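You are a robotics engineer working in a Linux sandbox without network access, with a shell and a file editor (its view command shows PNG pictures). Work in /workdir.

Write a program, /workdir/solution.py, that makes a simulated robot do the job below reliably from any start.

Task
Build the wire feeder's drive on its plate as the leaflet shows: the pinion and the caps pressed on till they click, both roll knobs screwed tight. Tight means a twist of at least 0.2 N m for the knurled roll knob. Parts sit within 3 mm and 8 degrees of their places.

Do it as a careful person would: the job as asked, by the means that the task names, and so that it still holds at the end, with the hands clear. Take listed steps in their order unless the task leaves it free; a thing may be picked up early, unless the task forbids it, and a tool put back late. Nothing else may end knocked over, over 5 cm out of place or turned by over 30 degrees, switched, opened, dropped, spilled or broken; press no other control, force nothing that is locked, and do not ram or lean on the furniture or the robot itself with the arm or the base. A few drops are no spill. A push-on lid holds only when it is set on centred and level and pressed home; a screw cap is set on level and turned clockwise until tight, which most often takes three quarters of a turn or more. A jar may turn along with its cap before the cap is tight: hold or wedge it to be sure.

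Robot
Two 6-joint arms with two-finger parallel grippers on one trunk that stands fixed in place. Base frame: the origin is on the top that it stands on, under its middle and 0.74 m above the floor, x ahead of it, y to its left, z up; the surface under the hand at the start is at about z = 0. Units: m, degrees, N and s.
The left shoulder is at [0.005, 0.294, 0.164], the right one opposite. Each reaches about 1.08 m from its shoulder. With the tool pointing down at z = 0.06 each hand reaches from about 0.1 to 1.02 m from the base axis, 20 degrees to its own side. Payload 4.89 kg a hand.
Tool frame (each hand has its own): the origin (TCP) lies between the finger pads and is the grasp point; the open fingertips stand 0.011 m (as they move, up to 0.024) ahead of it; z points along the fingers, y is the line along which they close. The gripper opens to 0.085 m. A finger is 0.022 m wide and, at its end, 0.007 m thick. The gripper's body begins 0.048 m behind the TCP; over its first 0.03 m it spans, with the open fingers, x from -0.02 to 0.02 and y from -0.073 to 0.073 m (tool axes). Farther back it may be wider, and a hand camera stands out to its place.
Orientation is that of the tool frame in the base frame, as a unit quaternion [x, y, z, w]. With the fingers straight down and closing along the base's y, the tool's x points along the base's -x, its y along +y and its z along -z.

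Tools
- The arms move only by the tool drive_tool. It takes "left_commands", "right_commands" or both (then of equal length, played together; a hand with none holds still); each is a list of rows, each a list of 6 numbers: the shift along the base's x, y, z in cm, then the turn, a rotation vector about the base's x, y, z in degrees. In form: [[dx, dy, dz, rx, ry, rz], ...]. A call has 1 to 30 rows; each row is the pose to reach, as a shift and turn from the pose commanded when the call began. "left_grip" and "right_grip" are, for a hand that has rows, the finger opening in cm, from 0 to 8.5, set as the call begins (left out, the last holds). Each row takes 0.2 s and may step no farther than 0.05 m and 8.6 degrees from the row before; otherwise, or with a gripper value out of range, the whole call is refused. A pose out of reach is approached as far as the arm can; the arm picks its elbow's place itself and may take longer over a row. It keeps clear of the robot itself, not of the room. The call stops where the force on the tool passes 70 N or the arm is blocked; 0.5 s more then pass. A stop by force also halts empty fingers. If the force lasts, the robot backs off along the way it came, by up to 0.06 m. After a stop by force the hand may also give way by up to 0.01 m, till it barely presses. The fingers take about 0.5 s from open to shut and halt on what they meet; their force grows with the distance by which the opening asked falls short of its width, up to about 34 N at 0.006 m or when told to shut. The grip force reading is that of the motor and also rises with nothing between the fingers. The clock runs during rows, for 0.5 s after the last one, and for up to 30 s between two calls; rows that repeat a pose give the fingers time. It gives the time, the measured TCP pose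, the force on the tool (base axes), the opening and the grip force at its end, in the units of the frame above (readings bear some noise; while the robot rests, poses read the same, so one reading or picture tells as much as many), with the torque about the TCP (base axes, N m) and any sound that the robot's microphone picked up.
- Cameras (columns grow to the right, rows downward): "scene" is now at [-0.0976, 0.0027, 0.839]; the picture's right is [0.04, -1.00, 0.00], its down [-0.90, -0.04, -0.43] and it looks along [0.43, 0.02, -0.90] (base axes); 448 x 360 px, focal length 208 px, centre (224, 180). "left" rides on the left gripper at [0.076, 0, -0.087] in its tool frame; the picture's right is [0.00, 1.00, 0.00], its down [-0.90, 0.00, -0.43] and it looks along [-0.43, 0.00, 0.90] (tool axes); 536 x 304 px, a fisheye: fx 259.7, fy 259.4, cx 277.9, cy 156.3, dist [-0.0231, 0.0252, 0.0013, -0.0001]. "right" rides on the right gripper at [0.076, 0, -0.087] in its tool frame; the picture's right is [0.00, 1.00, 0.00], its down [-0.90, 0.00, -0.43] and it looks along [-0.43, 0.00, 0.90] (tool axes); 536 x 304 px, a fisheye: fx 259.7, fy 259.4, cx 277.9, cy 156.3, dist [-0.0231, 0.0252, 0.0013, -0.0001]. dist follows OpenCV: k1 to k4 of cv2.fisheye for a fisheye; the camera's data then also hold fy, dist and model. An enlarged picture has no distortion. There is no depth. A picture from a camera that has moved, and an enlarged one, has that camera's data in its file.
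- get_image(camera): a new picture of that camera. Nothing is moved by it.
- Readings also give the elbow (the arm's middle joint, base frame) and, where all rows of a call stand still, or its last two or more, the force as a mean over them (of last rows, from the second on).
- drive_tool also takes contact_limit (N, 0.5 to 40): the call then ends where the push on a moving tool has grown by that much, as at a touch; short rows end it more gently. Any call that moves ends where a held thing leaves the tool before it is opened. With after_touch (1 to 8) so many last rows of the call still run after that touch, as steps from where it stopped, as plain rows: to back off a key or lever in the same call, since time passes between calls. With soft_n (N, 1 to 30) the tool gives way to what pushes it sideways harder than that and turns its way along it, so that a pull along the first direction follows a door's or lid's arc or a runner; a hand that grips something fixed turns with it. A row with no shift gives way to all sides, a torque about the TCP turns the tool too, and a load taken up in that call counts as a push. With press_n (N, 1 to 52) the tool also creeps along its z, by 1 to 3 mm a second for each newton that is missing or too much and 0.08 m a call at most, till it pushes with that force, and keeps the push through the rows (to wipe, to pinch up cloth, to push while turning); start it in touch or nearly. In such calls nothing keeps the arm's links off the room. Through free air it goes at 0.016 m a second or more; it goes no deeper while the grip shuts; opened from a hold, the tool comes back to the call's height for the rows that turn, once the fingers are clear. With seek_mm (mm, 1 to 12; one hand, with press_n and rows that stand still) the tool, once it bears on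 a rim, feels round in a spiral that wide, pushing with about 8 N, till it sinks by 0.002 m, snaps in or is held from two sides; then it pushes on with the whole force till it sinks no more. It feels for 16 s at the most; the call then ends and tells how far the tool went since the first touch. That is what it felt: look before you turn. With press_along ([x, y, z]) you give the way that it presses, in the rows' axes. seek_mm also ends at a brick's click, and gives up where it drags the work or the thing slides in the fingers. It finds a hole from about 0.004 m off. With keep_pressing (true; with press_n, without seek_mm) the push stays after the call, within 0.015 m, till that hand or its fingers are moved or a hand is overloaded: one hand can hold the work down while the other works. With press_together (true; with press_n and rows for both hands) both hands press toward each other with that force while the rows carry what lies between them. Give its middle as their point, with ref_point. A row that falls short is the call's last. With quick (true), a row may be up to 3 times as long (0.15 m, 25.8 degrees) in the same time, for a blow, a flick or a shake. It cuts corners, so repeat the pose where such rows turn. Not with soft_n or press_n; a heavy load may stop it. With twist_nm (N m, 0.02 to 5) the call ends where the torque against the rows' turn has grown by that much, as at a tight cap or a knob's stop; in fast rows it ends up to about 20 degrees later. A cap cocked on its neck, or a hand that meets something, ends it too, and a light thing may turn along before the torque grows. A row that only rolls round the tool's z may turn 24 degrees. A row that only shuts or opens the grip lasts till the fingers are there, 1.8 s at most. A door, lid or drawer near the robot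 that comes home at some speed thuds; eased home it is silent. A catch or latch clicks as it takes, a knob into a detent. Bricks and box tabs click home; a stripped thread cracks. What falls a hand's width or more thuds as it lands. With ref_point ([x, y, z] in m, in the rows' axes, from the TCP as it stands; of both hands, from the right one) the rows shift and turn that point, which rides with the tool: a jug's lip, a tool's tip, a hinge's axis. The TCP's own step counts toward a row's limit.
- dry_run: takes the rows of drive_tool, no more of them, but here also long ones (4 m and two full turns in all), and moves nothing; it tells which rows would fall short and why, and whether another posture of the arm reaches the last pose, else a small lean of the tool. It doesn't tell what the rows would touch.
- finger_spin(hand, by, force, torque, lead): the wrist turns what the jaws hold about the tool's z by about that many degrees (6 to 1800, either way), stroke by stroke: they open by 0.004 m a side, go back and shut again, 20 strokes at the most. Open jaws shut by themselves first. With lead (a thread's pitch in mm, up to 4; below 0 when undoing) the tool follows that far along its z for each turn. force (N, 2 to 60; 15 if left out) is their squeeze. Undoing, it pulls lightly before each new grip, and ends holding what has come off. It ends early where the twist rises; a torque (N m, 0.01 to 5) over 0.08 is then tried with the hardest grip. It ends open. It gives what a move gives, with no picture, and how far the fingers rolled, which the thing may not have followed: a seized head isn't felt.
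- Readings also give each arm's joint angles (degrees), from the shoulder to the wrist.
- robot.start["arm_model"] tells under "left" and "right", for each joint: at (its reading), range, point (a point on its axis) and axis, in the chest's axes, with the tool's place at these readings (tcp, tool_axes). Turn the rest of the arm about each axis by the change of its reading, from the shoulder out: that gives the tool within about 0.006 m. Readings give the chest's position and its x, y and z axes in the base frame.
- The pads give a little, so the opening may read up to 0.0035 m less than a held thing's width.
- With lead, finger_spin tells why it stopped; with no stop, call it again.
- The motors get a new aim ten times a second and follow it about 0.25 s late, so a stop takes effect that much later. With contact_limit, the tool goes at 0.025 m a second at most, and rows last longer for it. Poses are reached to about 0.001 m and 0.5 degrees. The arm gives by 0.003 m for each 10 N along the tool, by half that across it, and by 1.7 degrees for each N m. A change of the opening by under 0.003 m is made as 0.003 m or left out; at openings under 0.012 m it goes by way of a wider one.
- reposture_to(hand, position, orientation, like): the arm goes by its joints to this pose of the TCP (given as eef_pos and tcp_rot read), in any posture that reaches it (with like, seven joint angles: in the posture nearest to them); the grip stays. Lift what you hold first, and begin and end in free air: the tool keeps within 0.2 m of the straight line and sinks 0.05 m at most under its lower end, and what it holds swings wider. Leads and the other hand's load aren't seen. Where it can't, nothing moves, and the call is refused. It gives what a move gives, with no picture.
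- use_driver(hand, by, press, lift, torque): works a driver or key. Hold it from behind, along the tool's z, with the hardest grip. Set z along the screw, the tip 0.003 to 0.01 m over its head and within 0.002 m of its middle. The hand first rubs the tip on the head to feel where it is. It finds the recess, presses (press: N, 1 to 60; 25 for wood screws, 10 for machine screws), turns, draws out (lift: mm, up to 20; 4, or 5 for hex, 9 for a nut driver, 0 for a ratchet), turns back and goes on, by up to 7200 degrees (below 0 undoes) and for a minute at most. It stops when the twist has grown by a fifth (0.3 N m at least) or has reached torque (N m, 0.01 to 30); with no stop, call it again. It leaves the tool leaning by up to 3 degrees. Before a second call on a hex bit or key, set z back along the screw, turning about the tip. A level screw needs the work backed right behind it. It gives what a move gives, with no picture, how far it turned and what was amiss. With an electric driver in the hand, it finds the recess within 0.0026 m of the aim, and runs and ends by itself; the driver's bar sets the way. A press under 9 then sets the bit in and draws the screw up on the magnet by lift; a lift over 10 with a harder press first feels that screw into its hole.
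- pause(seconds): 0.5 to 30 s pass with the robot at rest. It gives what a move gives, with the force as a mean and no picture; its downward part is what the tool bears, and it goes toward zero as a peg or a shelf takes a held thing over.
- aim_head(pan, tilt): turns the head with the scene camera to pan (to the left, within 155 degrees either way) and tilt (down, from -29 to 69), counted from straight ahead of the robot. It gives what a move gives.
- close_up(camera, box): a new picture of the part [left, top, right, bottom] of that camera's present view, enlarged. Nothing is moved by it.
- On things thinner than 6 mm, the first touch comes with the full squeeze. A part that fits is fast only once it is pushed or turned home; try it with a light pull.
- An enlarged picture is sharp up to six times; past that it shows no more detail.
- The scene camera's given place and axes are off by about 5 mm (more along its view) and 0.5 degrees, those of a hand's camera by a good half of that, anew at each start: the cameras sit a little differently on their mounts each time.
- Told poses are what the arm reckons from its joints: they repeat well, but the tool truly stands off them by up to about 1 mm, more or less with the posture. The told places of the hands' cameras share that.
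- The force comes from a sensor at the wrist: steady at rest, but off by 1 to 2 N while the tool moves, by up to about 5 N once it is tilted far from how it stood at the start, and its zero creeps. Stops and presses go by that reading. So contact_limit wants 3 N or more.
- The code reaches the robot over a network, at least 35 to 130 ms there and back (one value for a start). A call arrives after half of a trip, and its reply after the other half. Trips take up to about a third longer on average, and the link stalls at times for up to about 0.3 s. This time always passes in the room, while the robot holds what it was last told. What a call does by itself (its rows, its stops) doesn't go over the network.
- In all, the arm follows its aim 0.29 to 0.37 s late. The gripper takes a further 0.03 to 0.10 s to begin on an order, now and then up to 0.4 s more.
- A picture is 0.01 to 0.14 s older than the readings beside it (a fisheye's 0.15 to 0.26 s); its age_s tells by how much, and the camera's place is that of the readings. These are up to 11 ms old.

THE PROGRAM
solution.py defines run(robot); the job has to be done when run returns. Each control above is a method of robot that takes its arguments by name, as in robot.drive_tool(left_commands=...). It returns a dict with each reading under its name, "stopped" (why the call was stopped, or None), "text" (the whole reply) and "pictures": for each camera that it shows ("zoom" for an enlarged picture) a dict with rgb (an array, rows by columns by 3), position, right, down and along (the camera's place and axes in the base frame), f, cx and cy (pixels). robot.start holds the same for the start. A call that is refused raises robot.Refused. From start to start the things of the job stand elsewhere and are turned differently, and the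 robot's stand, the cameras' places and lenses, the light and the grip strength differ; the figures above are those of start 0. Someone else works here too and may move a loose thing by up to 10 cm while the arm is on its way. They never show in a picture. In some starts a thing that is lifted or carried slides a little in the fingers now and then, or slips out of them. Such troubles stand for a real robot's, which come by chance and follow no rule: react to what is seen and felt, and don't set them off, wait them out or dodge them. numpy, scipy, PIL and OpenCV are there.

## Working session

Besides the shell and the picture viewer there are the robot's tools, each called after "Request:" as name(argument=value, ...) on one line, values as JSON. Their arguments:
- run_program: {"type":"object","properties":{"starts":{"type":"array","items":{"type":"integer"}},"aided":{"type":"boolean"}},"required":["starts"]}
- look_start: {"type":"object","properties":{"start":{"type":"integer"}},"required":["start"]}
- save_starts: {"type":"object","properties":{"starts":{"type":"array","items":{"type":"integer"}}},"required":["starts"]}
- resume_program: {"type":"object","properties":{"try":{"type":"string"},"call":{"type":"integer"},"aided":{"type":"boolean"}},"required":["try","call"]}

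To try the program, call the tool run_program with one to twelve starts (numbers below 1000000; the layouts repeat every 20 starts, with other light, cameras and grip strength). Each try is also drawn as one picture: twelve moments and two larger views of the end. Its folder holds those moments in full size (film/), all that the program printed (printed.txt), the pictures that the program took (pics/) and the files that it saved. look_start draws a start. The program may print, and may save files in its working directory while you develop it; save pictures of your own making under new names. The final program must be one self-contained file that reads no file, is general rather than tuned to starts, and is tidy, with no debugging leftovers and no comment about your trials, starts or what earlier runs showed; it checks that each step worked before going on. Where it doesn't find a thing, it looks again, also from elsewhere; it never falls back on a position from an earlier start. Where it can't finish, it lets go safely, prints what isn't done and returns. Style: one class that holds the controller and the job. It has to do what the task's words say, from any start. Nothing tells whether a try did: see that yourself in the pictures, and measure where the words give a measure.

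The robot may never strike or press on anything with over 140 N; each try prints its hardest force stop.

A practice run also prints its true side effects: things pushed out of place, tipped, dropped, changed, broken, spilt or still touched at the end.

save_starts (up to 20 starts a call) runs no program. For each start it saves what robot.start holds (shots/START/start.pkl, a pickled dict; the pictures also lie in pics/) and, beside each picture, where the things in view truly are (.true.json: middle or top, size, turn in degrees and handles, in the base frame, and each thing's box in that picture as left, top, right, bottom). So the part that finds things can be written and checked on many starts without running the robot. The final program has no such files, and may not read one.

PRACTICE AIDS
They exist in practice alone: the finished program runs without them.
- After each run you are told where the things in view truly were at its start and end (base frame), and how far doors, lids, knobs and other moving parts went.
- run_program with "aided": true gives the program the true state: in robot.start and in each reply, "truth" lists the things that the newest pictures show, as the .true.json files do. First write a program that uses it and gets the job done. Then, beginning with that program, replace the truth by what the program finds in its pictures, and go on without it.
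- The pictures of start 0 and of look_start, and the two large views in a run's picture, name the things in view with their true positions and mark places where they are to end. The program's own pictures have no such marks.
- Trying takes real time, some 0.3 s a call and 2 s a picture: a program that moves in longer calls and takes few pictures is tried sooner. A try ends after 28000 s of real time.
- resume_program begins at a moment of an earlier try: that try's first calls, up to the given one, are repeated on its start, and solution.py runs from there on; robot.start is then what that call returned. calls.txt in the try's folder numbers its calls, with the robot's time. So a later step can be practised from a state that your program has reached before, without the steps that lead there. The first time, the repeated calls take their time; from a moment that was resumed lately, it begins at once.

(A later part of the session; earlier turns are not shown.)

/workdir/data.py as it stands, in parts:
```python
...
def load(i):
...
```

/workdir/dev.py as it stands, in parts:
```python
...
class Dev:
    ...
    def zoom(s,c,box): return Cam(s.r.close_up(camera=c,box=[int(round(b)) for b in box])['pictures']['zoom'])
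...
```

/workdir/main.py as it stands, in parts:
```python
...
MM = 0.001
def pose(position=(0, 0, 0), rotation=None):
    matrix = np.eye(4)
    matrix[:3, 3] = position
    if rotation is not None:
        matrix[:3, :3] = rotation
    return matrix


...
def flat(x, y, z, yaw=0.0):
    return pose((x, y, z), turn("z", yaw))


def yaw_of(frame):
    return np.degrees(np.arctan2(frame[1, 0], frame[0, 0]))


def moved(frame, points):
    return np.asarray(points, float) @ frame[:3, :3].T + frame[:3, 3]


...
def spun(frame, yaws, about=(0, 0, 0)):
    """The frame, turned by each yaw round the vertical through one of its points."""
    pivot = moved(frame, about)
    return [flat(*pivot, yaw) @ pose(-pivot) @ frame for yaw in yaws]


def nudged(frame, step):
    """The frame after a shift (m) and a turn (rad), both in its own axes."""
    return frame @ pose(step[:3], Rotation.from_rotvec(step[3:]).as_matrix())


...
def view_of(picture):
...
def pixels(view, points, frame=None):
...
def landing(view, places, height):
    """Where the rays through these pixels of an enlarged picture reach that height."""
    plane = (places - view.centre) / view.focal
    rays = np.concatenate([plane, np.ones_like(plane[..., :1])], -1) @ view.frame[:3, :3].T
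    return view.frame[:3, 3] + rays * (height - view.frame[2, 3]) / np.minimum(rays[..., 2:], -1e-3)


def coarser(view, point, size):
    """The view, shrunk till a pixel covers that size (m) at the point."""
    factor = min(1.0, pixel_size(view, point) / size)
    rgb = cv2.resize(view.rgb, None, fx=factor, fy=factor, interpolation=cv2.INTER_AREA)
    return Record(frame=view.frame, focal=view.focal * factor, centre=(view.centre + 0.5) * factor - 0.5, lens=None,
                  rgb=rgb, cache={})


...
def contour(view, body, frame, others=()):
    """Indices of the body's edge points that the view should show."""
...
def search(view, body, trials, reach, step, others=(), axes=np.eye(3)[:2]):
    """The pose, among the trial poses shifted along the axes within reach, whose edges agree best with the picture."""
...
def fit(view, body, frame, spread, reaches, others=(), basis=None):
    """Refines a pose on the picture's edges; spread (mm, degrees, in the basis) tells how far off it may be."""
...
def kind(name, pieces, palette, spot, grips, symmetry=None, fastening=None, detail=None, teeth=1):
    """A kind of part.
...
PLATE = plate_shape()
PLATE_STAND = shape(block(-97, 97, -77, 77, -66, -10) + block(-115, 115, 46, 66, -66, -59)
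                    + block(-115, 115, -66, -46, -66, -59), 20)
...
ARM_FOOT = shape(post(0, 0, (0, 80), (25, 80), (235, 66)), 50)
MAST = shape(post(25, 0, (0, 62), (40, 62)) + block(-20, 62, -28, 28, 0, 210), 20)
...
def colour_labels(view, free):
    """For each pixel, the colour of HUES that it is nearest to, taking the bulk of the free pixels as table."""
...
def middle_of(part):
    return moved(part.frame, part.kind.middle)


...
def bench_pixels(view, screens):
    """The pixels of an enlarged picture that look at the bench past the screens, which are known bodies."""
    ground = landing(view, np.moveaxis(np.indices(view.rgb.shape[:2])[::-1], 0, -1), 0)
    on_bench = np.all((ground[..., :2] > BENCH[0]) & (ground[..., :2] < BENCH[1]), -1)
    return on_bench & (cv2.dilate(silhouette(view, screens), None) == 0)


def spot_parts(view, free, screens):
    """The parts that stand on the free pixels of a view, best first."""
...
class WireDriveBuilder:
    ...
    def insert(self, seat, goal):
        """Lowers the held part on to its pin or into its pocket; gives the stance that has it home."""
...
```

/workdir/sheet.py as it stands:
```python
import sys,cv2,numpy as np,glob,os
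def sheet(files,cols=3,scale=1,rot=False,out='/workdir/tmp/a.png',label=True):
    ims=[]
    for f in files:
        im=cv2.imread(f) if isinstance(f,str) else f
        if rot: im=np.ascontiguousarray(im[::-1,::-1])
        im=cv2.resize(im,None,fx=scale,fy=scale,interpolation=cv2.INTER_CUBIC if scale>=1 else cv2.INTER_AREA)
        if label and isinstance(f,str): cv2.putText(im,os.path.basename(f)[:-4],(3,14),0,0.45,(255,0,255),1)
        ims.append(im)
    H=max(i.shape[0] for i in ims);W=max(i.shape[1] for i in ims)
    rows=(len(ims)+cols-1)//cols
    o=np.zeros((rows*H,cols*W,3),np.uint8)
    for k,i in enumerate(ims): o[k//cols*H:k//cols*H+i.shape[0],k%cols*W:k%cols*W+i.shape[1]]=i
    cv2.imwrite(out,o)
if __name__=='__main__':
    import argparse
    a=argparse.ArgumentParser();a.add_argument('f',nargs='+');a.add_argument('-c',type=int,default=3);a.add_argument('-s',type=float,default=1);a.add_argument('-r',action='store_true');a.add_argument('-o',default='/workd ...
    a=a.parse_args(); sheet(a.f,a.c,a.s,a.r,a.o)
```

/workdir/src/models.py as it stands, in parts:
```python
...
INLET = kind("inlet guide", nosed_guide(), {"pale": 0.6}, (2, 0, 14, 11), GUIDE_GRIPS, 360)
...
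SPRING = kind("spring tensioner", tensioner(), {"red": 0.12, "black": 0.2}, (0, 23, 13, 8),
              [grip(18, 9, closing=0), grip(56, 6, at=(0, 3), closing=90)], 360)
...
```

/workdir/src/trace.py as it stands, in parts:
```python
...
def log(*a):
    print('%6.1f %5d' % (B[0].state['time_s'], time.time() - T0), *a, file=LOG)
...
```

View /workdir/start0/pics/000_scene.png

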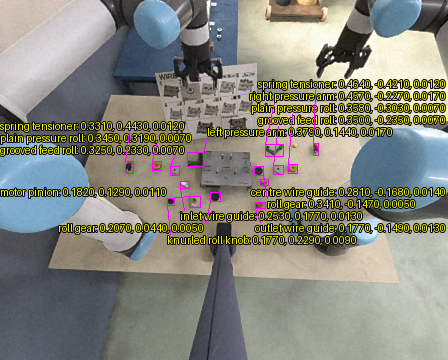

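```bash
cd /workdir && ls runs/017_start3/pics | grep zoom.png | head -70 | tr '\n' ' '; echo; sed -n 1,10p runs/017_start3/calls.txt; grep -n "close_up" runs/017_start3/calls.txt | head -60; cat measure.py; cat data.py; cat tmp/det2.py
```

```text
004_zoom.png 007_zoom.png 009_zoom.png 012_zoom.png 014_zoom.png 018_zoom.png 021_zoom.png 023_zoom.png 026_zoom.png 028_zoom.png 029_zoom.png 031_zoom.png 032_zoom.png 033_zoom.png 034_zoom.png 035_zoom.png 036_zoom.png 037_zoom.png 041_zoom.png 046_zoom.png 050_zoom.png 056_zoom.png 061_zoom.png 064_zoom.png 069_zoom.png 075_zoom.png 086_zoom.png 090_zoom.png 094_zoom.png 099_zoom.png 113_zoom.png 117_zoom.png 121_zoom.png 126_zoom.png 135_zoom.png 141_zoom.png 143_zoom.png 144_zoom.png 145_zoom.png 146_zoom.png 147_zoom.png 148_zoom.png 150_zoom.png 151_zoom.png 154_zoom.png 156_zoom.png 157_zoom.png 159_zoom.png 160_zoom.png 161_zoom.png 162_zoom.png 163_zoom.png 164_zoom.png 167_zoom.png 170_zoom.png 171_zoom.png 172_zoom.png 173_zoom.png 174_zoom.png 175_zoom.png 176_zoom.png 177_zoom.png 180_zoom.png 183_zoom.png 184_zoom.png 185_zoom.png 186_zoom.png 187_zoom.png 188_zoom.png 189_zoom.png 
1 2.9 s drive_tool
2 5.2 s drive_tool
3 5.2 s close_up
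4 11.0 s drive_tool
5 11.1 s close_up
6 14.1 s drive_tool
7 14.2 s close_up
8 17.8 s drive_tool
9 17.8 s close_up
10 21.4 s drive_tool
3:3 5.2 s close_up
5:5 11.1 s close_up
7:7 14.2 s close_up
9:9 17.8 s close_up
11:11 21.5 s close_up
14:14 29.7 s close_up
16:16 32.8 s close_up
18:18 36.5 s close_up
20:20 40.1 s close_up
22:22 44.5 s close_up
23:23 45.9 s close_up
24:24 46.3 s close_up
25:25 46.8 s close_up
26:26 47.4 s close_up
27:27 47.7 s close_up
28:28 48.7 s close_up
29:29 49.6 s close_up
30:30 50.6 s close_up
33:33 54.5 s close_up
37:37 60.4 s close_up
40:40 64.5 s close_up
45:45 72.8 s close_up
49:49 79.5 s close_up
52:52 84.1 s close_up
56:56 90.7 s close_up
60:60 97.1 s close_up
69:69 111.0 s close_up
73:73 114.6 s close_up
76:76 120.8 s close_up
80:80 127.0 s close_up
92:92 143.4 s close_up
95:95 148.4 s close_up
99:99 154.4 s close_up
103:103 162.5 s close_up
111:111 173.8 s close_up
116:116 181.8 s close_up
118:118 186.0 s close_up
119:119 186.5 s close_up
120:120 187.2 s close_up
121:121 187.6 s close_up
122:122 188.0 s close_up
123:123 188.8 s close_up
124:124 189.6 s close_up
125:125 190.7 s close_up
128:128 194.6 s close_up
130:130 198.7 s close_up
131:131 199.2 s close_up
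132:132 200.0 s close_up
133:133 200.3 s close_up
134:134 200.7 s close_up
135:135 201.6 s close_up
136:136 202.3 s close_up
137:137 203.5 s close_up
140:140 207.4 s close_up
142:142 211.5 s close_up
143:143 212.0 s close_up
144:144 212.8 s close_up
145:145 213.1 s close_up
146:146 213.5 s close_up
147:147 214.2 s close_up
from geo import *
import pickle, dev
from sheet import sheet
def toview(c):
    p=dict(position=c.p,right=c.R[0],down=c.R[1],along=c.R[2],f=c.f,fy=c.fy,cx=c.cx,cy=c.cy,rgb=c.rgb)
    if c.k is not None: p.update(model='fisheye',dist=c.k)
    v=view_of(p); v.told=v.frame.copy(); return v
def draw(view,body,frame,others=(),scale=1,im=None,col=(0,0,255)):
    if im is None: im=cv2.resize(np.ascontiguousarray(view.rgb[...,::-1]),None,fx=scale,fy=scale,interpolation=cv2.INTER_CUBIC)
    idx=contour(view,body,frame,others)
    for u,v in (pixels(view,moved(frame,body.points[idx]))+0.5)*scale-0.5:
        cv2.circle(im,(int(round(u*8)),int(round(v*8))),7,col,-1,cv2.LINE_AA,3)
    return im
def tipz(w): return 11+np.sqrt(57.5**2-(w/2-5.7)**2)-44
def fingers(w):
    t=tipz(w); o=[]
    for s in (1,-1):
        y=sorted((s*w/2,s*(w/2+7.5))); o+=block(-11.2,11.2,*y,t-38,t+0.3)
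        y=sorted((s*(w/2+7),s*(w/2+14))); o+=block(-11.2,11.2,*y,t-42,t-5)
        y=sorted((s*(w/2+2),s*(w/2+33))); o+=block(-18,18,*y,t-75,t-38)
    return shape(o,10)
def bundle(views,groups,build,dims,frame0,fixed=(),mount=None,free_mount=True,reaches=(4,3,2,1.5,1,0.8,0.6,0.6),dof=(1,1,1,0,0,1),dimspread=1.0,others=None,verbose=True):
    names=[k for k in dims if k not in fixed]; G=max(groups)+1
    counts=shape(build(dims)).counts
    x=np.zeros(12+len(names)+6*G)
    if mount is not None: x[6:12]=0
    m0=np.zeros(6) if mount is None else mount
    spread=np.r_[np.array([.02,.02,.01,.01,.01,.3])*(np.array(dof)+1e-6),np.array([.004]*3+[.008]*3)*(1 if free_mount else 1e-5),[dimspread*1e-3]*len(names),([.0003]*3+[.0005]*3)*G]
    memo={}
    def unpack(x):
        key=tuple(x[12:12+len(names)])
        if key not in memo:
            d=dict(dims); d.update({k:dims[k]+v*1000 for k,v in zip(names,key)}); memo[key]=(d,shape(build(d),counts=counts))
        d,body=memo[key]
        e=x[12+len(names):].reshape(G,6)
        return d,body,nudged(frame0,x[:6]),[nudged(nudged(v.told,m0+x[6:12]),e[g]) for v,g in zip(views,groups)]
    for it,reach in enumerate(reaches):
        d,body,fr,cams=unpack(x)
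        for v,c in zip(views,cams): v.frame=c
        ms=[find_edges(v,body,fr,reach*MM,[(fingers(85),v.tool)]) for v in views]
        def res(x):
            d,body,fr,cams=unpack(x); out=[]
            for m,c in zip(ms,cams):
                if m is not None: m.points=body.points[m.index]; out.append(misfit(m,fr,c))
            return np.concatenate(out)
        w=np.concatenate([m.weight for m in ms if m is not None])
        sp=spread.copy()
        if it<2: sp[12:12+len(names)]*=0.05
        x,err=solve(res,w,x,sp,max(0.12,reach/6)*MM)
    r=res(x); d,body,fr,cams=unpack(x)
    for v,c in zip(views,cams): v.frame=c
    if verbose:
        print('n',len(r),'median',np.median(np.abs(r[w>.5]))*1000,'pose',fr[:3,3].round(5),yaw_of(fr).round(2),'mount',(x[6:9]*1000).round(2),np.degrees(x[9:12]).round(3))
        print({k:round(float(d[k]),2) for k in names})
    return d,body,fr,m0+x[6:12],x[12+len(names):].reshape(G,6)
def loadrec(path):
    rec=pickle.load(open(path,'rb'))
    for r in rec:
        r['view']=toview(r['cam']); r['view'].tool=pose(r['pose'][0],r['pose'][1].as_matrix())
    return rec
import sys; sys.path.insert(0,'/workdir')
from main import *
import pickle,glob
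NAMES={'motor pinion':PINION,'roll gear':GEAR,'inlet wire guide':INLET,'centre wire guide':CENTRE,'outlet wire guide':OUTLET,'left pressure arm':LEFT_ARM,'right pressure arm':RIGHT_ARM,'spring tensioner':SPRING,'grooved feed roll':FEED_ROLL,'plain pressure roll':PRESSURE_ROLL,'knurled roll knob':KNOB,'axle cap':AXLE_CAP,'pivot cap':PIVOT_CAP}
def truth_part(t):
    k=NAMES[t['name']]; f=flat(*t['centre'][:2],t['centre'][2]-k.middle[2] if t['centre'][2]>0.04 else 0,t['yaw']); f[:2,3]-=(f[:3,:3]@k.middle)[:2]
    return Record(kind=k,frame=f)
def load(i):
    rec,truth,state=pickle.load(open(glob.glob(f'/workdir/runs/01[45]_start{i}/rec.pkl')[0],'rb'))
    seen={}
    for t in truth+sum([r.get('truth') or [] for r in rec],[]): seen[t['name'],tuple(t['centre'])]=t
    views=[]
    for r in rec:
        if 'pic' in r: v=view_of(r['pic']); v.hand=[]
        else: v=r['view']; v.hand=[(hand_shape(85)[1],r['tool'])]
        v.arms=[(MAST,pose())]
        for h,sd in (('left',1),('right',-1)):
            base=flat(0.06,sd*0.42,0,-sd*state[h+'_joint angles'][0]); e=moved(inverse(base),state[h+'_elbow'])/MM
            b=upper_arm_shape(sd,e[[0,2]])
            if 'pic' not in r: b.solids=b.solids[:1]
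            v.arms.append((b,base))
        v.tag=r['tag']; views.append(v)
    return views,[truth_part(t) for t in seen.values()]
import sys,time; sys.path.insert(0,'/workdir')
from data import *
import measure,collections
from sheet import sheet
fix=pickle.load(open('tmp/fix.pkl','rb')); bad=[]; good=collections.defaultdict(list)
for i in map(int,sys.argv[1:]):
    views,parts=load(i); pl,lf=fix[i]; t=time.time(); allp=[]; best={}
    for v in views[1:]:
        scr=[(PLATE_STAND,pl),(PLATE,pl),(LEAFLET,lf)]+v.hand+v.arms
        for p in spot_parts(v,scr):
            p.view=v; allp.append(p)
    allp=distinct(sorted(allp,key=lambda p:-p.score-0.1*(p.view.tag=='hand')))
    mid=lambda p:moved(p.frame,p.kind.middle)[:2]
    left=list(parts); extra=[]
    for p in allp:
        m=[q for q in left if q.kind is p.kind and np.linalg.norm(mid(p)-mid(q))<0.02]
        if m:
            left=[q for q in left if q is not m[0]]; good[p.kind.name].append(p.score)
            dy=(yaw_of(p.frame)-yaw_of(m[0].frame)+p.kind.symmetry/2)%p.kind.symmetry-p.kind.symmetry/2 if p.kind.symmetry else 0
            if abs(dy)>8: print('   yaw',p.kind.name,round(dy),round(p.score,2)); bad.append(p)
        else:
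            need=sum(s.kind is p.kind for s in SEATS)-sum(q.kind is p.kind for q in parts)-sum(q.kind is p.kind for q in extra)
            if need>0 and p.score>0.4: extra.append(p); good[p.kind.name].append(p.score)
            elif p.score>0.3: print('   false',p.kind.name,mid(p).round(3),round(p.score,2),round(p.edge,2),p.view.tag); bad.append(p)
    print(i,'missed',[(q.kind.name,mid(q).round(3)) for q in left],'total',len(parts)-len(left)+len(extra),round(time.time()-t,1),'s',[(p.kind.name[:5],round(float(np.linalg.norm(abs(mid(p))-(0.06,0.42))),3)) for p in extra if np.linalg.norm(abs(mid(p))-(0.06,0.42))<0.17])
for k,x in good.items(): print(k,np.sort(x)[:3].round(2),np.median(x).round(2))
ims=[]
for p in sorted(bad,key=lambda p:-p.score)[:24]:
    v=p.view; im=measure.draw(v,p.kind.body,p.frame,(),2); c=(pixels(v,moved(p.frame,p.kind.middle))*2).astype(int)
    c=np.clip(c,0,np.array(im.shape[1::-1])); im=cv2.copyMakeBorder(im,150,150,150,150,0)[c[1]:c[1]+300,c[0]:c[0]+300].copy(); cv2.putText(im,f'{p.kind.name} {p.score:.2f}',(3,14),0,0.5,(255,0,255)); ims.append(im)
if ims: sheet(ims,6)
```

```bash
cd /workdir && cat > lib.py <<'EOF'
import sys; sys.path.insert(0,'/workdir')
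from main import *
import json,glob,pickle,os,time
from sheet import sheet
def lv(f):
    j=json.load(open(f[:-4]+'.json')); j['rgb']=cv2.imread(f)[...,::-1]; v=view_of(j); v.json=j; return v
def draw(view,body,frame,others=(),scale=1,im=None,col=(0,0,255)):
    if im is None: im=cv2.resize(np.ascontiguousarray(view.rgb[...,::-1]),None,fx=scale,fy=scale,interpolation=cv2.INTER_CUBIC)
    idx=contour(view,body,frame,others)
    for u,v in (pixels(view,moved(frame,body.points[idx]))+0.5)*scale-0.5:
        cv2.circle(im,(int(round(u*8)),int(round(v*8))),7,col,-1,cv2.LINE_AA,3)
    return im
PAL=np.array([(160,200,220),(255,255,255),(0,0,0),(40,160,200),(0,255,255),(60,100,200),(0,0,255),(0,200,0),(255,0,0)],np.uint8)
def handview(run,n,hand):
    d=pickle.load(open(f'{run}/seat00.pkl','rb'))
    v=lv(f'{run}/pics/{n:03d}_zoom.png'); v.told=v.frame; v.frame=nudged(v.frame,d['mount_error'][hand]); return v,d
EOF
cat > tmp/t1.py <<'EOF'
from lib import *
v,d=handview('runs/017_start3',141,'right')
print({k:x for k,x in v.json.items() if k!='rgb'})
pl=d['plate']['right']; scr=[(PLATE,pl),(PLATE_STAND,pl),(MAST,pose())]+[(ARM_FOOT,flat(*f,0)) for f in d['shoulder'].values()]
c=coarser(v,landing(v,v.centre,0),0.8*MM); free=bench_pixels(c,scr); lab=colour_labels(c,free)
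sheet([np.ascontiguousarray(c.rgb[...,::-1]),PAL[lab]],2,1.6)
for p in spot_parts(c,free,scr): print(p.kind.name,middle_of(p).round(3),p.score)
EOF
rm -f tmp/a.png; PYTHONPATH=. python tmp/t1.py
```

```text
Traceback (most recent call last):
  File "/workdir/tmp/t1.py", line 1, in <module>
    from lib import *
  File "/workdir/lib.py", line 2, in <module>
    from main import *
  File "/workdir/main.py", line 4, in <module>
    import cv2
ModuleNotFoundError: No module named 'cv2'
```

View /workdir/tmp/a.png

```text
The path /workdir/tmp/a.png does not exist. Please provide a valid path.
```

```bash
cd /workdir && echo $PYTHONPATH; rm -f tmp/a.png; PYTHONPATH=.:$PYTHONPATH python tmp/t1.py
```

```text
{'position': [0.2699, -0.2503, 0.2819], 'right': [-0.6262, 0.7797, 0.0032], 'down': [0.7581, 0.6078, 0.2364], 'along': [0.1824, 0.1504, -0.9717], 'f': 498.5, 'cx': 280.8, 'cy': 271.3, 'age_s': 0.218}
pivot cap [ 0.337 -0.283  0.007] 0.7990887720051497
axle cap [ 0.319 -0.336  0.007] 0.7563680125262093
roll knob [ 0.247 -0.283  0.009] 0.6595120896058652
outlet guide [ 0.166 -0.187  0.013] 0.614819376410323
```

View /workdir/tmp/a.png

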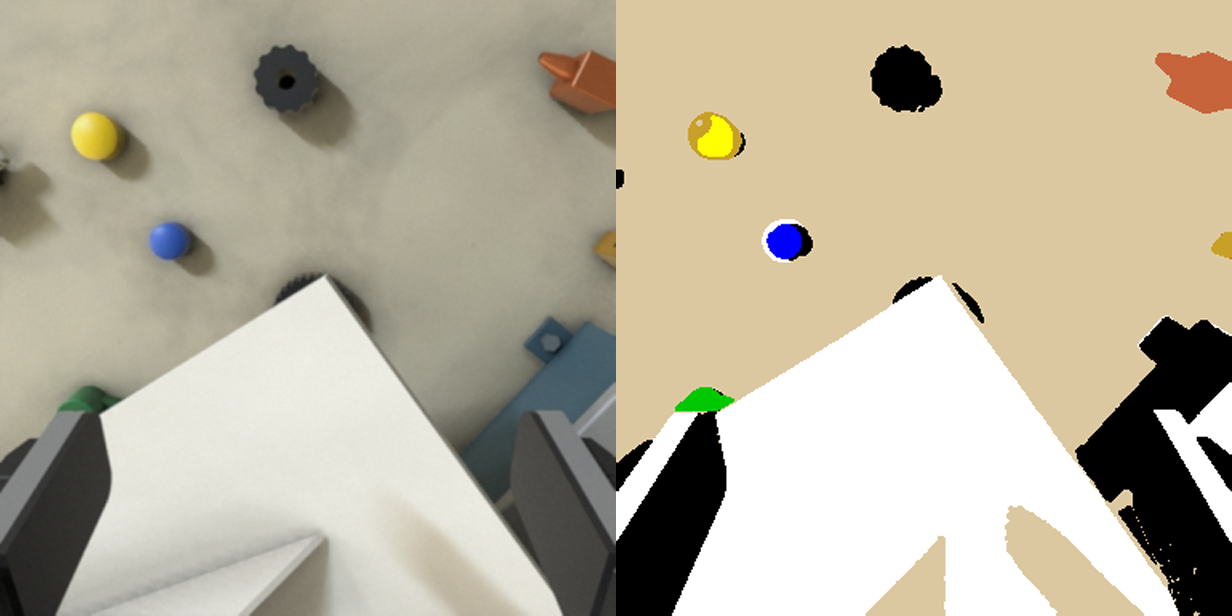

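```bash
cd /workdir && rm -f tmp/a.png; python sheet.py shots/3/pics/*scene.png shots/7/pics/*scene.png shots/2/pics/*scene.png runs/017_start3/pics/028_zoom.png runs/017_start7/pics/028_zoom.png runs/017_start2/pics/028_zoom.png -c 3 -s 1.1; python - <<'EOF'
import json,glob
for i in range(20):
    f=glob.glob(f'/workdir/shots/{i}/pics/*scene*.true.json')[0]
    t=json.load(open(f)); t=t if isinstance(t,list) else t.get('things',t)
    print(i,[(x['name'],x['centre'],x['yaw']) for x in t if not any(k in x['name'] for k in ('roll','guide','arm','cap','pinion','tensioner'))])
EOF
```

```text
0 []
1 []
2 []
3 []
4 []
5 []
6 []
7 []
8 []
9 []
10 []
11 []
12 []
13 []
14 []
15 []
16 []
17 []
18 []
19 []
```

View /workdir/tmp/a.png

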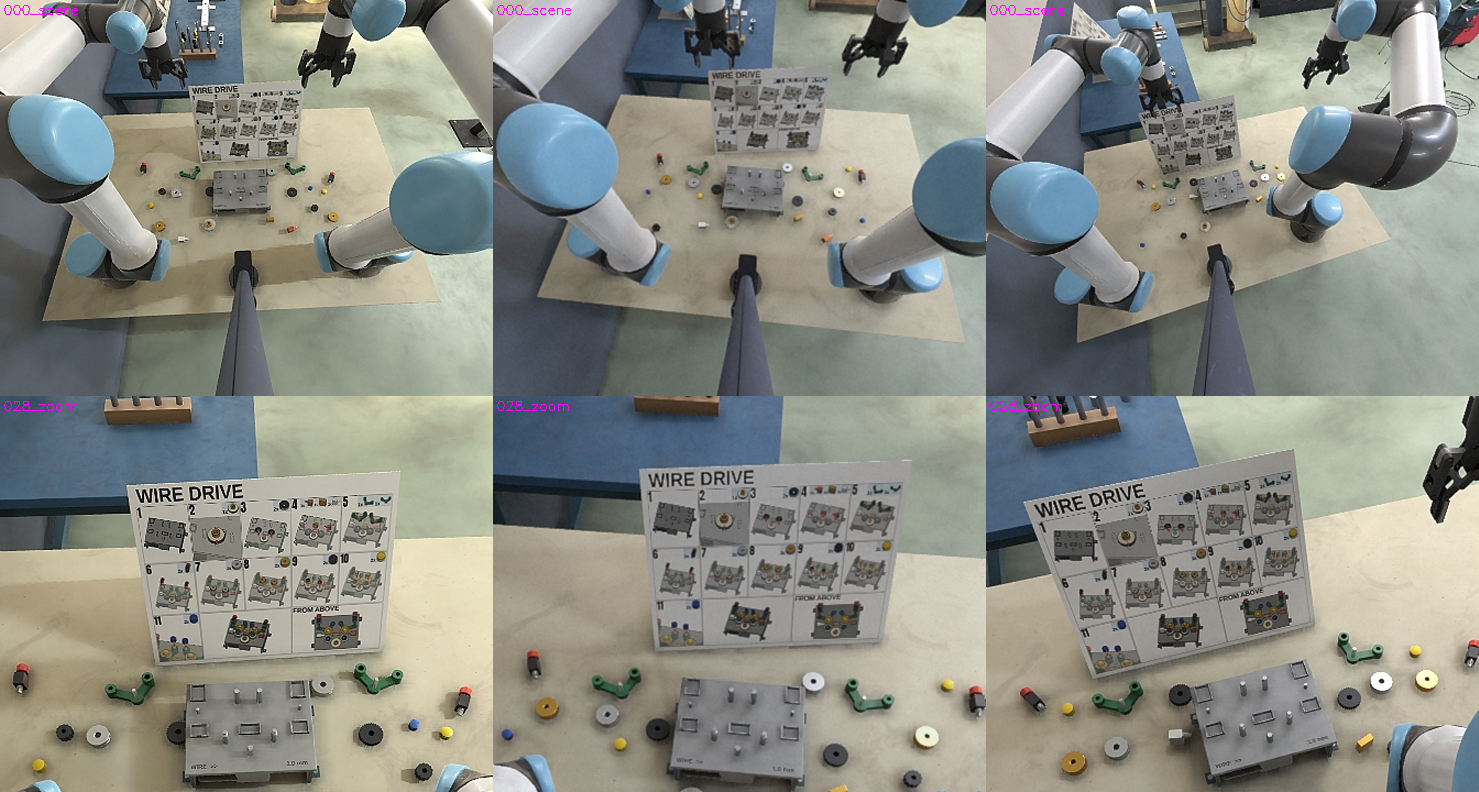

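```bash
cd /workdir && rm -f tmp/a.png; R=runs/017_start3/pics; python sheet.py $R/056_zoom.png $R/090_zoom.png $R/113_zoom.png $R/135_zoom.png $R/141_zoom.png $R/143_zoom.png $R/144_zoom.png $R/145_zoom.png $R/147_zoom.png $R/148_zoom.png $R/150_zoom.png $R/151_zoom.png -c 4 -s 0.75; ls runs/017_start3/film | head -20; head -c 1500 runs/017_start3/printed.txt
```

```text
00_0s.png
01_40s.png
02_64s.png
03_103s.png
04_148s.png
05_189s.png
06_264s.png
07_328s.png
08_453s.png
09_622s.png
10_693s.png
11_772s.png
right roll gear: it could not be taken in a grip that suits its place
right roll gear: it could not be taken in a grip that suits its place
right roll gear: it could not be taken in a grip that suits its place
right roll gear: it could not be taken in a grip that suits its place
right roll gear: it could not be taken in a grip that suits its place
right roll gear: it could not be taken in a grip that suits its place
right roll gear: it could not be taken in a grip that suits its place
right roll gear: it could not be taken in a grip that suits its place
Stopped: the right roll gear could not be fitted
Not done: right roll gear, outlet guide, centre guide, inlet guide, left pressure arm, right pressure arm, left spring tensioner, right spring tensioner, left feed roll, right feed roll, left pressure roll, right pressure roll, left roll knob, right roll knob, left axle cap, right axle cap, left pivot cap, right pivot cap
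```

View /workdir/tmp/a.png

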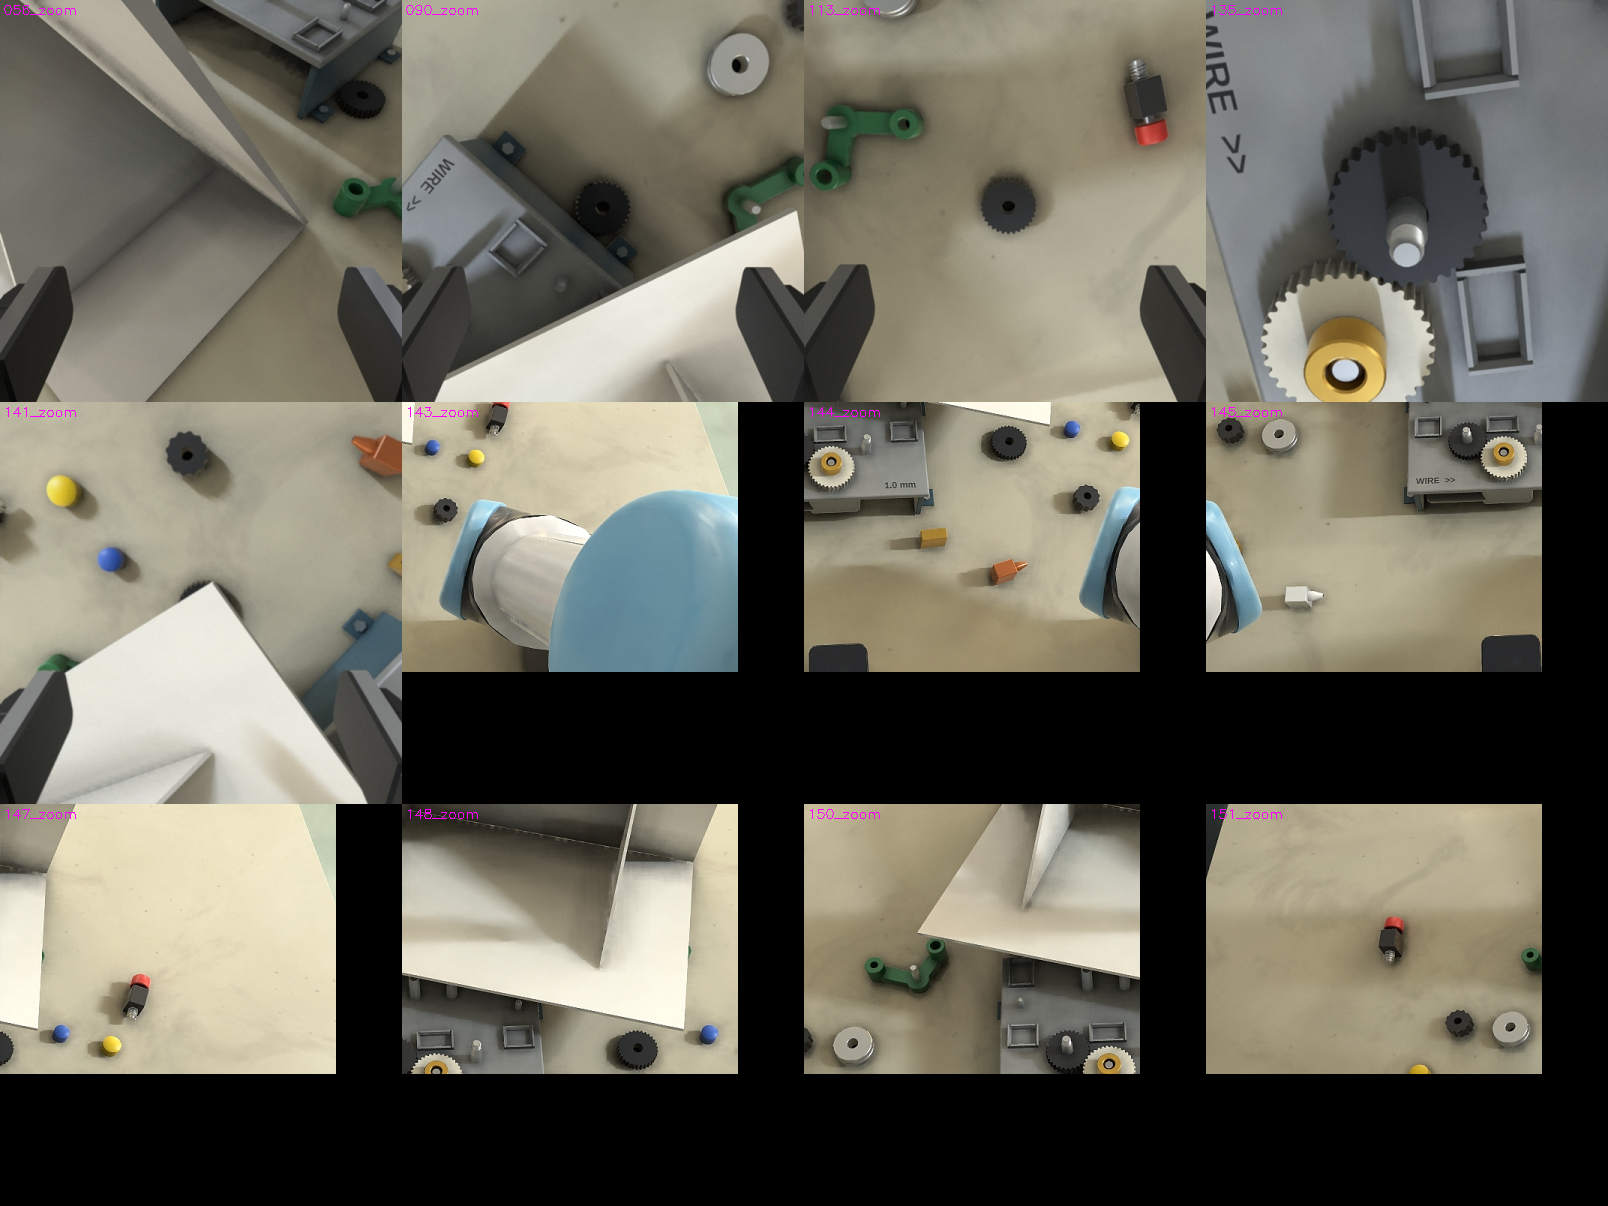

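```bash
cd /workdir && grep -n "look_at\|SEAT\|!!\|survey\|call" runs/017_start7/log.txt | cut -c1-220 | head -70; echo; grep -n "SEAT\|!!\|survey\|left the tool" runs/017_start2/log.txt | cut -c1-200 | head -60
```

```text
3:  56.0    69   look_at ('left', [200.0, 320.0, 0.0], [232.4, 297.9, 177.8, -35.4, -27.8], 18, 299)
4:  62.1    76   look_at ('right', [200.0, -340.0, 0.0], [234.0, -320.1, 177.0, 30.0, -27.7], 20, 199)
5:  62.1    76   survey (20, True)
6:  63.7    77 SEAT 0 motor pinion
7:  70.3    85   look_at ('left', [203.2, 65.3, 10.8], [199.5, 76.1, 180.6, -67.9, -12.3], 20, 0)
16:  95.9   112   call ('drive_tool', 10, '', None, None, [268.5, -0.6, 104.1], [-4.5, 4.9, 4.5], 0.0211)
17:  98.3   115   call ('drive_tool', 30, '', 'snap', None, [268.7, -1.1, 101.0], [-5.4, 7.2, 26.4], 0.0211)
20: 104.4   121 SEAT 1 left roll gear
21: 106.8   125   look_at ('left', [327.1, 138.6, 5.0], [320.0, 147.3, 181.8, -46.1, -11.7], 19, 0)
32: 138.7   170 SEAT 2 right roll gear
33: 145.7   177   look_at ('right', [308.9, -162.8, 5.0], [301.1, -170.7, 180.3, 45.9, -12.0], 18, 0)
44: 176.2   214 SEAT 3 outlet guide
45: 179.1   218   look_at ('right', [176.1, -263.8, 12.9], [199.7, -232.2, 176.6, 53.3, -27.8], 17, 0)
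54: 204.6   245   look_at ('right', [132.6, -128.9, 12.9], [130.5, -138.9, 180.5, 76.1, -12.1], 17, 0)
63: 232.2   280   call ('drive_tool', 10, '', None, None, [307.4, -79.7, 107.4], [-2.3, -2.0, 10.4], 0.0161)
67: 242.1   295   call ('drive_tool', 10, '', None, None, [307.1, -79.3, 107.1], [-1.8, -1.6, 8.0], 0.0161)
71: 264.9   323   call ('drive_tool', 10, '', None, None, [308.8, -80.0, 107.4], [-2.5, 2.1, 5.4], 0.0161)
72: 266.0   325   !! insert it does not go on to its place
76: 285.6   344   look_at ('right', [142.3, -90.1, 12.9], [139.8, -100.5, 180.7, 76.0, -11.9], 17, 0)
85: 312.9   380   call ('drive_tool', 10, '', None, None, [308.6, -79.6, 107.0], [-2.3, -1.7, 10.5], 0.0161)
89: 322.9   395   call ('drive_tool', 10, '', None, None, [308.7, -79.4, 106.8], [-2.4, -1.2, 10.9], 0.0161)
93: 337.5   414   call ('drive_tool', 10, 'stopped in row 8 (right hand): it sank and bears again, or is held from two sides; the commanded pose is now the measured one', None, None, [309.5, -80.1, 105.0], [-0.4, 0.6, 0.
94: 339.9   417   call ('drive_tool', 10, '', None, None, [309.3, -80.0, 104.7], [-2.6, -1.8, 8.0], 0.0161)
97: 346.4   423 SEAT 4 centre guide
98: 351.9   428   look_at ('right', [235.9, -163.5, 13.4], [230.7, -172.2, 180.7, 55.2, -11.9], 16, 0)
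107: 380.9   460   call ('drive_tool', 10, '', None, None, [308.3, 0.6, 108.0], [-1.3, -2.4, 8.4], 0.0121)
111: 390.7   471   call ('drive_tool', 10, '', None, None, [308.2, 0.8, 108.0], [-1.3, -2.0, 7.5], 0.0121)
115: 412.6   498   call ('drive_tool', 10, 'stopped in row 8 (right hand): it sank and bears again, or is held from two sides; the commanded pose is now the measured one', None, None, [309.5, 0.5, 103.3], [0.4, -1.2, 1.0
118: 418.4   505 SEAT 5 inlet guide
119: 425.8   513   look_at ('left', [181.4, 157.2, 12.9], [177.1, 168.4, 181.0, -65.1, -12.1], 14, 0)
120: 429.9   532   survey (15, True)
121: 439.0   537   look_at ('left', [180.1, 157.7, 12.9], [176.3, 168.4, 181.2, -65.5, -11.7], 14, 0)
122: 443.1   555   survey (15, True)
123: 452.3   560   look_at ('left', [180.1, 157.7, 12.9], [176.7, 167.8, 180.8, -65.7, -12.1], 14, 0)
124: 456.5   577   survey (15, True)
125: 465.7   582   look_at ('left', [180.1, 157.7, 12.9], [176.8, 168.4, 181.6, -65.2, -11.9], 14, 0)
126: 469.8   597   survey (15, True)
127: 478.5   602   look_at ('left', [180.1, 157.7, 12.9], [175.9, 168.7, 181.2, -65.5, -11.9], 14, 0)
128: 482.6   618   survey (15, True)
129: 491.6   623   look_at ('left', [180.1, 157.7, 12.9], [176.1, 168.4, 181.4, -65.1, -11.6], 14, 0)
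131: 496.9   640   survey (15, True)
132: 505.6   645   look_at ('left', [180.1, 157.7, 12.9], [176.1, 168.4, 181.3, -65.6, -11.5], 14, 0)
133: 509.8   660   survey (15, True)
134: 518.4   664   look_at ('left', [180.1, 157.7, 12.9], [176.0, 168.9, 181.4, -65.4, -12.0], 14, 0)
135: 522.5   680   survey (15, True)
136: 531.3   684   look_at ('left', [180.1, 157.7, 12.9], [176.2, 167.9, 181.4, -65.4, -12.1], 14, 0)
137: 535.4   698   survey (15, True)
138: 544.2   703   look_at ('left', [180.1, 157.7, 12.9], [176.1, 168.8, 181.4, -65.5, -12.2], 14, 0)
139: 548.4   720   survey (15, True)
140: 557.4   724   look_at ('left', [180.1, 157.7, 12.9], [176.1, 168.4, 180.6, -65.0, -11.8], 14, 0)
141: 561.6   739   survey (15, True)
142: 570.3   744   look_at ('left', [180.1, 157.7, 12.9], [176.4, 168.4, 180.8, -65.2, -11.9], 14, 0)
144: 575.6   760   survey (15, True)
145: 584.2   766   look_at ('left', [180.1, 157.7, 12.9], [177.1, 168.6, 180.9, -65.2, -12.1], 14, 0)
146: 588.3   782   survey (15, True)
147: 597.1   786   look_at ('left', [180.1, 157.7, 12.9], [176.5, 168.5, 181.8, -65.6, -12.1], 14, 0)
148: 601.1   801   survey (15, True)
149: 609.9   805   look_at ('left', [180.1, 157.7, 12.9], [175.6, 168.6, 181.2, -65.1, -12.1], 14, 0)
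150: 614.1   820   survey (15, True)
151: 622.9   825   look_at ('left', [180.1, 157.7, 12.9], [177.0, 167.7, 181.0, -65.5, -12.1], 14, 0)
152: 627.1   841   survey (15, True)
153: 635.7   846   look_at ('left', [180.1, 157.7, 12.9], [176.5, 168.9, 181.0, -65.5, -11.9], 14, 0)
154: 639.9   862   survey (15, True)
155: 648.7   866   look_at ('left', [180.1, 157.7, 12.9], [176.0, 168.7, 181.6, -65.6, -12.0], 14, 0)
157: 653.9   881   survey (15, True)
158: 663.0   886   look_at ('left', [180.1, 157.7, 12.9], [175.5, 168.0, 181.5, -65.2, -11.7], 14, 0)
159: 667.3   902   survey (15, True)
160: 676.4   907   look_at ('left', [180.1, 157.7, 12.9], [176.3, 168.9, 181.7, -65.4, -11.8], 14, 0)
161: 680.5   923   survey (15, True)
162: 689.4   928   look_at ('left', [180.1, 157.7, 12.9], [175.7, 168.0, 181.2, -65.4, -12.2], 14, 0)

5:  62.3    77   survey (20, True)
6:  64.0    78 SEAT 0 motor pinion
19:  99.8   119 SEAT 1 left roll gear
31: 132.3   168 SEAT 2 right roll gear
37: 147.6   188   call ('drive_tool', None, 'stopped in row 3 (right hand): the held thing left the tool; the commanded pose is now the measured one', None, None, [427.2, 21.1, 69.8], [-0.4, 0.8, -0.4
39: 150.7   191   !! insert it is not in the fingers
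41: 158.4   211   survey (18, True)
54: 200.8   252 SEAT 3 outlet guide
78: 262.3   328 SEAT 4 centre guide
103: 331.8   415 SEAT 5 inlet guide
108: 344.6   428   !! pick it is not in the fingers
110: 353.2   451   survey (15, True)
123: 394.9   490 SEAT 6 left pressure arm
135: 428.2   535 SEAT 7 right pressure arm
147: 465.7   582 SEAT 8 left spring tensioner
159: 496.6   620 SEAT 9 right spring tensioner
161: 507.0   642   survey (11, True)
163: 518.1   661   survey (11, True)
165: 529.4   678   survey (11, True)
167: 540.3   696   survey (11, True)
169: 551.2   715   survey (11, True)
172: 563.5   734   survey (11, True)
174: 574.7   753   survey (11, True)
176: 585.5   771   survey (11, True)
188: 622.2   807 SEAT 10 left feed roll
201: 661.7   853 SEAT 11 right feed roll
213: 698.5   892 SEAT 12 left pressure roll
225: 733.8   934 SEAT 13 right pressure roll
237: 771.0   983 SEAT 14 left roll knob
264: 997.6  1309 SEAT 15 right roll knob
281:1201.9  1549 SEAT 16 left axle cap
294:1240.9  1600 SEAT 17 right axle cap
311:1289.5  1671 SEAT 18 left pivot cap
336:1355.5  1781 SEAT 19 right pivot cap
```

```bash
cd /workdir && cat >> lib.py <<'EOF'
def looks(run):
    """numbers of wide hand-camera pictures, with the time"""
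    t=[float(l.split()[1]) for l in open(run+'/calls.txt') if 'close_up' in l]
    fs=sorted(glob.glob(run+'/pics/*zoom.json'),key=lambda f:int(os.path.basename(f).split('_')[0]))
    lg={}
    for l in open(run+'/log.txt'):
        if ' look_at ' in l: lg[float(l.split()[0])]='left' if "'left'" in l else 'right'
    out=[]
    for f,tt in zip(fs,t):
        j=json.load(open(f))
        if j['position'][2]<0.5 and j['f']<520:
            k=min(lg,key=lambda x:abs(x-tt))
            if abs(k-tt)<1.5: out.append((int(os.path.basename(f).split('_')[0]),tt,lg[k]))
    return out
EOF
cat > tmp/t1.py <<'EOF'
from lib import *
import main
ims=[]
for run,t in (('runs/017_start7',425.8),('runs/017_start2',503)):
    n,tt,h=min(looks(run),key=lambda e:abs(e[1]-t)); print(n,tt,h)
    v,d=handview(run,n,h)
    pl=d['plate'][h]; scr=[(PLATE,pl),(PLATE_STAND,pl),(MAST,pose())]+[(ARM_FOOT,flat(*f,0)) for f in d['shoulder'].values()]
    c=coarser(v,landing(v,v.centre,0),0.8*MM); free=bench_pixels(c,scr); lab=colour_labels(c,free)
    ims+=[np.ascontiguousarray(c.rgb[...,::-1]),PAL[lab]]
    def cs(view,labels,free,k,frame,_=colour_support):
        r=_(view,labels,free,k,frame); e=max(search(view,b,[frame],0,0.001,scr)[1] for b in k.looks)
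        if np.linalg.norm(pixels(view,frame[:3,3])-view.centre)<50: print('  ',k.name,frame[:3,3].round(3),round(yaw_of(frame)),round(e,2),round(r,2))
        return r
    main.colour_support=cs
    for p in spot_parts(c,free,scr): print(p.kind.name,middle_of(p).round(3),p.score)
sheet(ims,2,1.6)
EOF
rm -f tmp/a.png; python tmp/t1.py
```

```text
294 425.8 left
   inlet guide [0.178 0.169 0.   ] 105 0.44 0.91
   feed roll [0.173 0.169 0.   ] 0 0.25 0.51
axle cap [0.292 0.195 0.007] 0.8682571708288217
384 503.2 left
   roll gear [0.47 0.27 0.  ] 0 0.34 0.63
   inlet guide [ 0.467  0.248 -0.   ] 122 0.34 0.25
   spring tensioner [0.481 0.266 0.   ] -59 0.43 1.0
   roll knob [0.48  0.268 0.   ] 0 0.43 0.94
pressure roll [0.347 0.216 0.007] 0.8742695717113066
axle cap [0.452 0.214 0.007] 0.869191471996371
```

View /workdir/tmp/a.png

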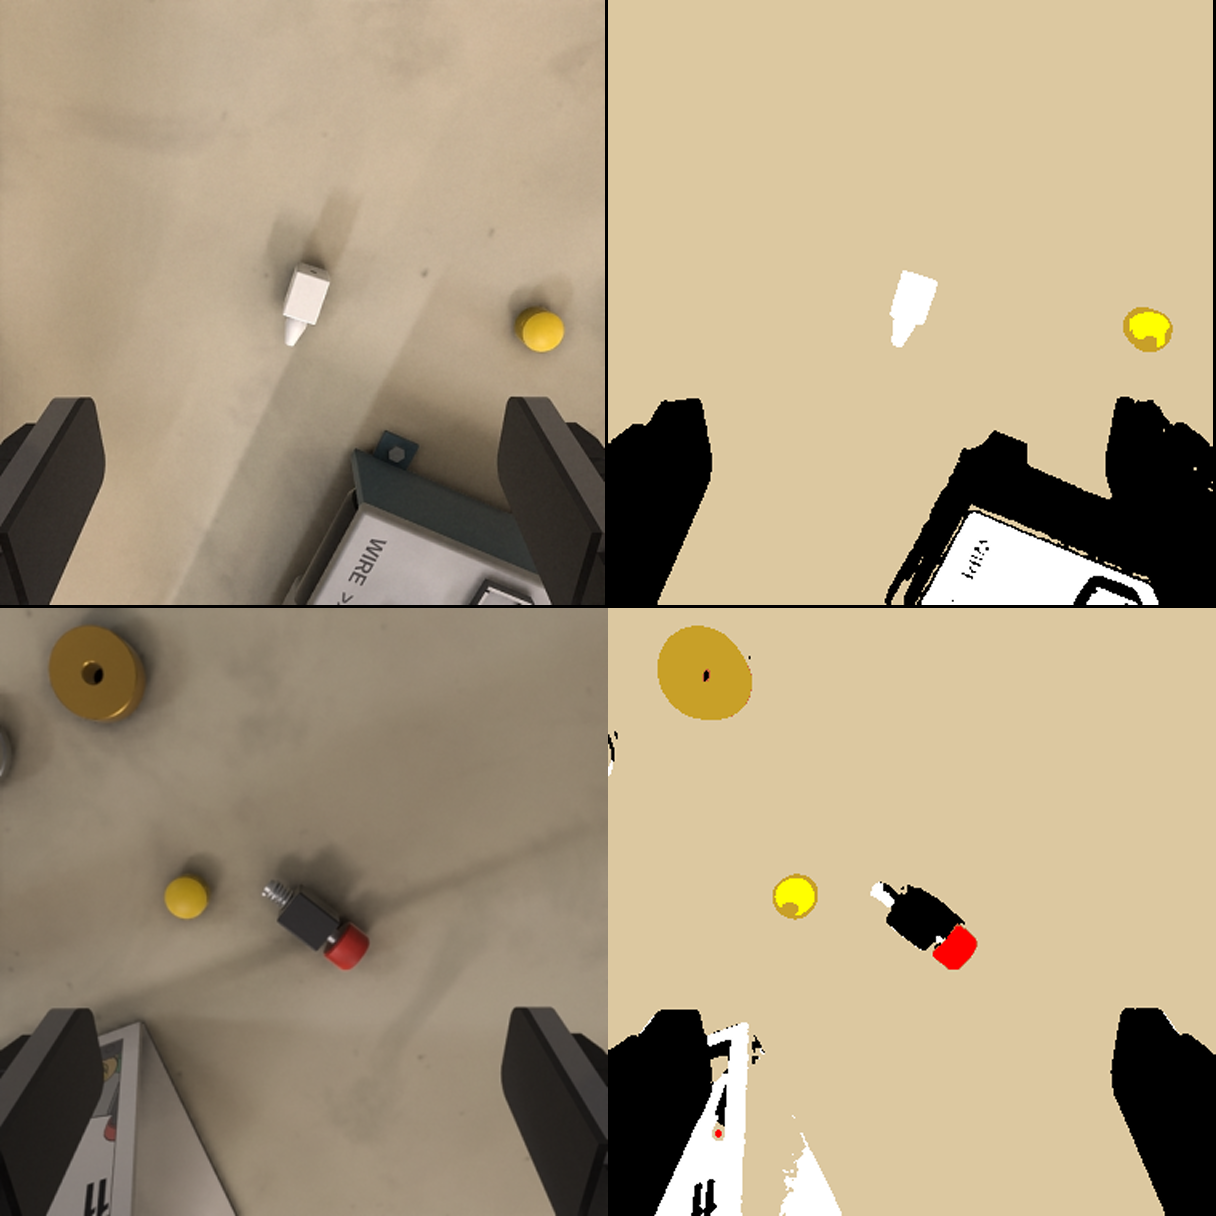

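```bash
cd /workdir && cat > tmp/t1.py <<'EOF'
from lib import *
ims=[]
for run,t,k,f in (('runs/017_start7',425.8,INLET,flat(.178,.169,0,105)),('runs/017_start2',503,SPRING,flat(.481,.266,0,-59))):
    n,tt,h=min(looks(run),key=lambda e:abs(e[1]-t)); print(n,tt,h)
    v,d=handview(run,n,h)
    f1,s=search(v,k.body,spun(f,np.arange(-8,9,1),k.middle),0.004,0.0004); print(s,f1[:3,3],yaw_of(f1))
    f2,q=fit(v,k.body,f1,(3,3,3,3,3,3),(1.5,1,.8)); print(q,f2[:3,3],yaw_of(f2),search(v,k.body,[f2],0,0.0004)[1])
    for fr in (None,f1,f2):
        im=draw(v,k.body,fr,(),4) if fr is not None else cv2.resize(v.rgb[...,::-1],None,fx=4,fy=4,interpolation=cv2.INTER_CUBIC)
        c=(pixels(v,moved(f,k.middle))*4).astype(int); ims.append(im[c[1]-260:c[1]+260,c[0]-260:c[0]+260].copy())
sheet(ims,3,1)
EOF
rm -f tmp/a.png; python tmp/t1.py
```

```text
294 425.8 left
0.4453598920180638 [1.78955759e-01 1.68797020e-01 1.73472348e-18] 97.0
0.38706114888191223 [ 1.79041696e-01  1.69427324e-01 -7.14637067e-05] 95.68564746649403 0.3986839114590729
384 503.2 left
0.5019934374855012 [0.4806269 0.2659561 0.       ] -58.00000000000001
0.6012753844261169 [4.81078410e-01 2.65843333e-01 4.00198390e-04] -58.30462150428085 0.5149855405013858
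```

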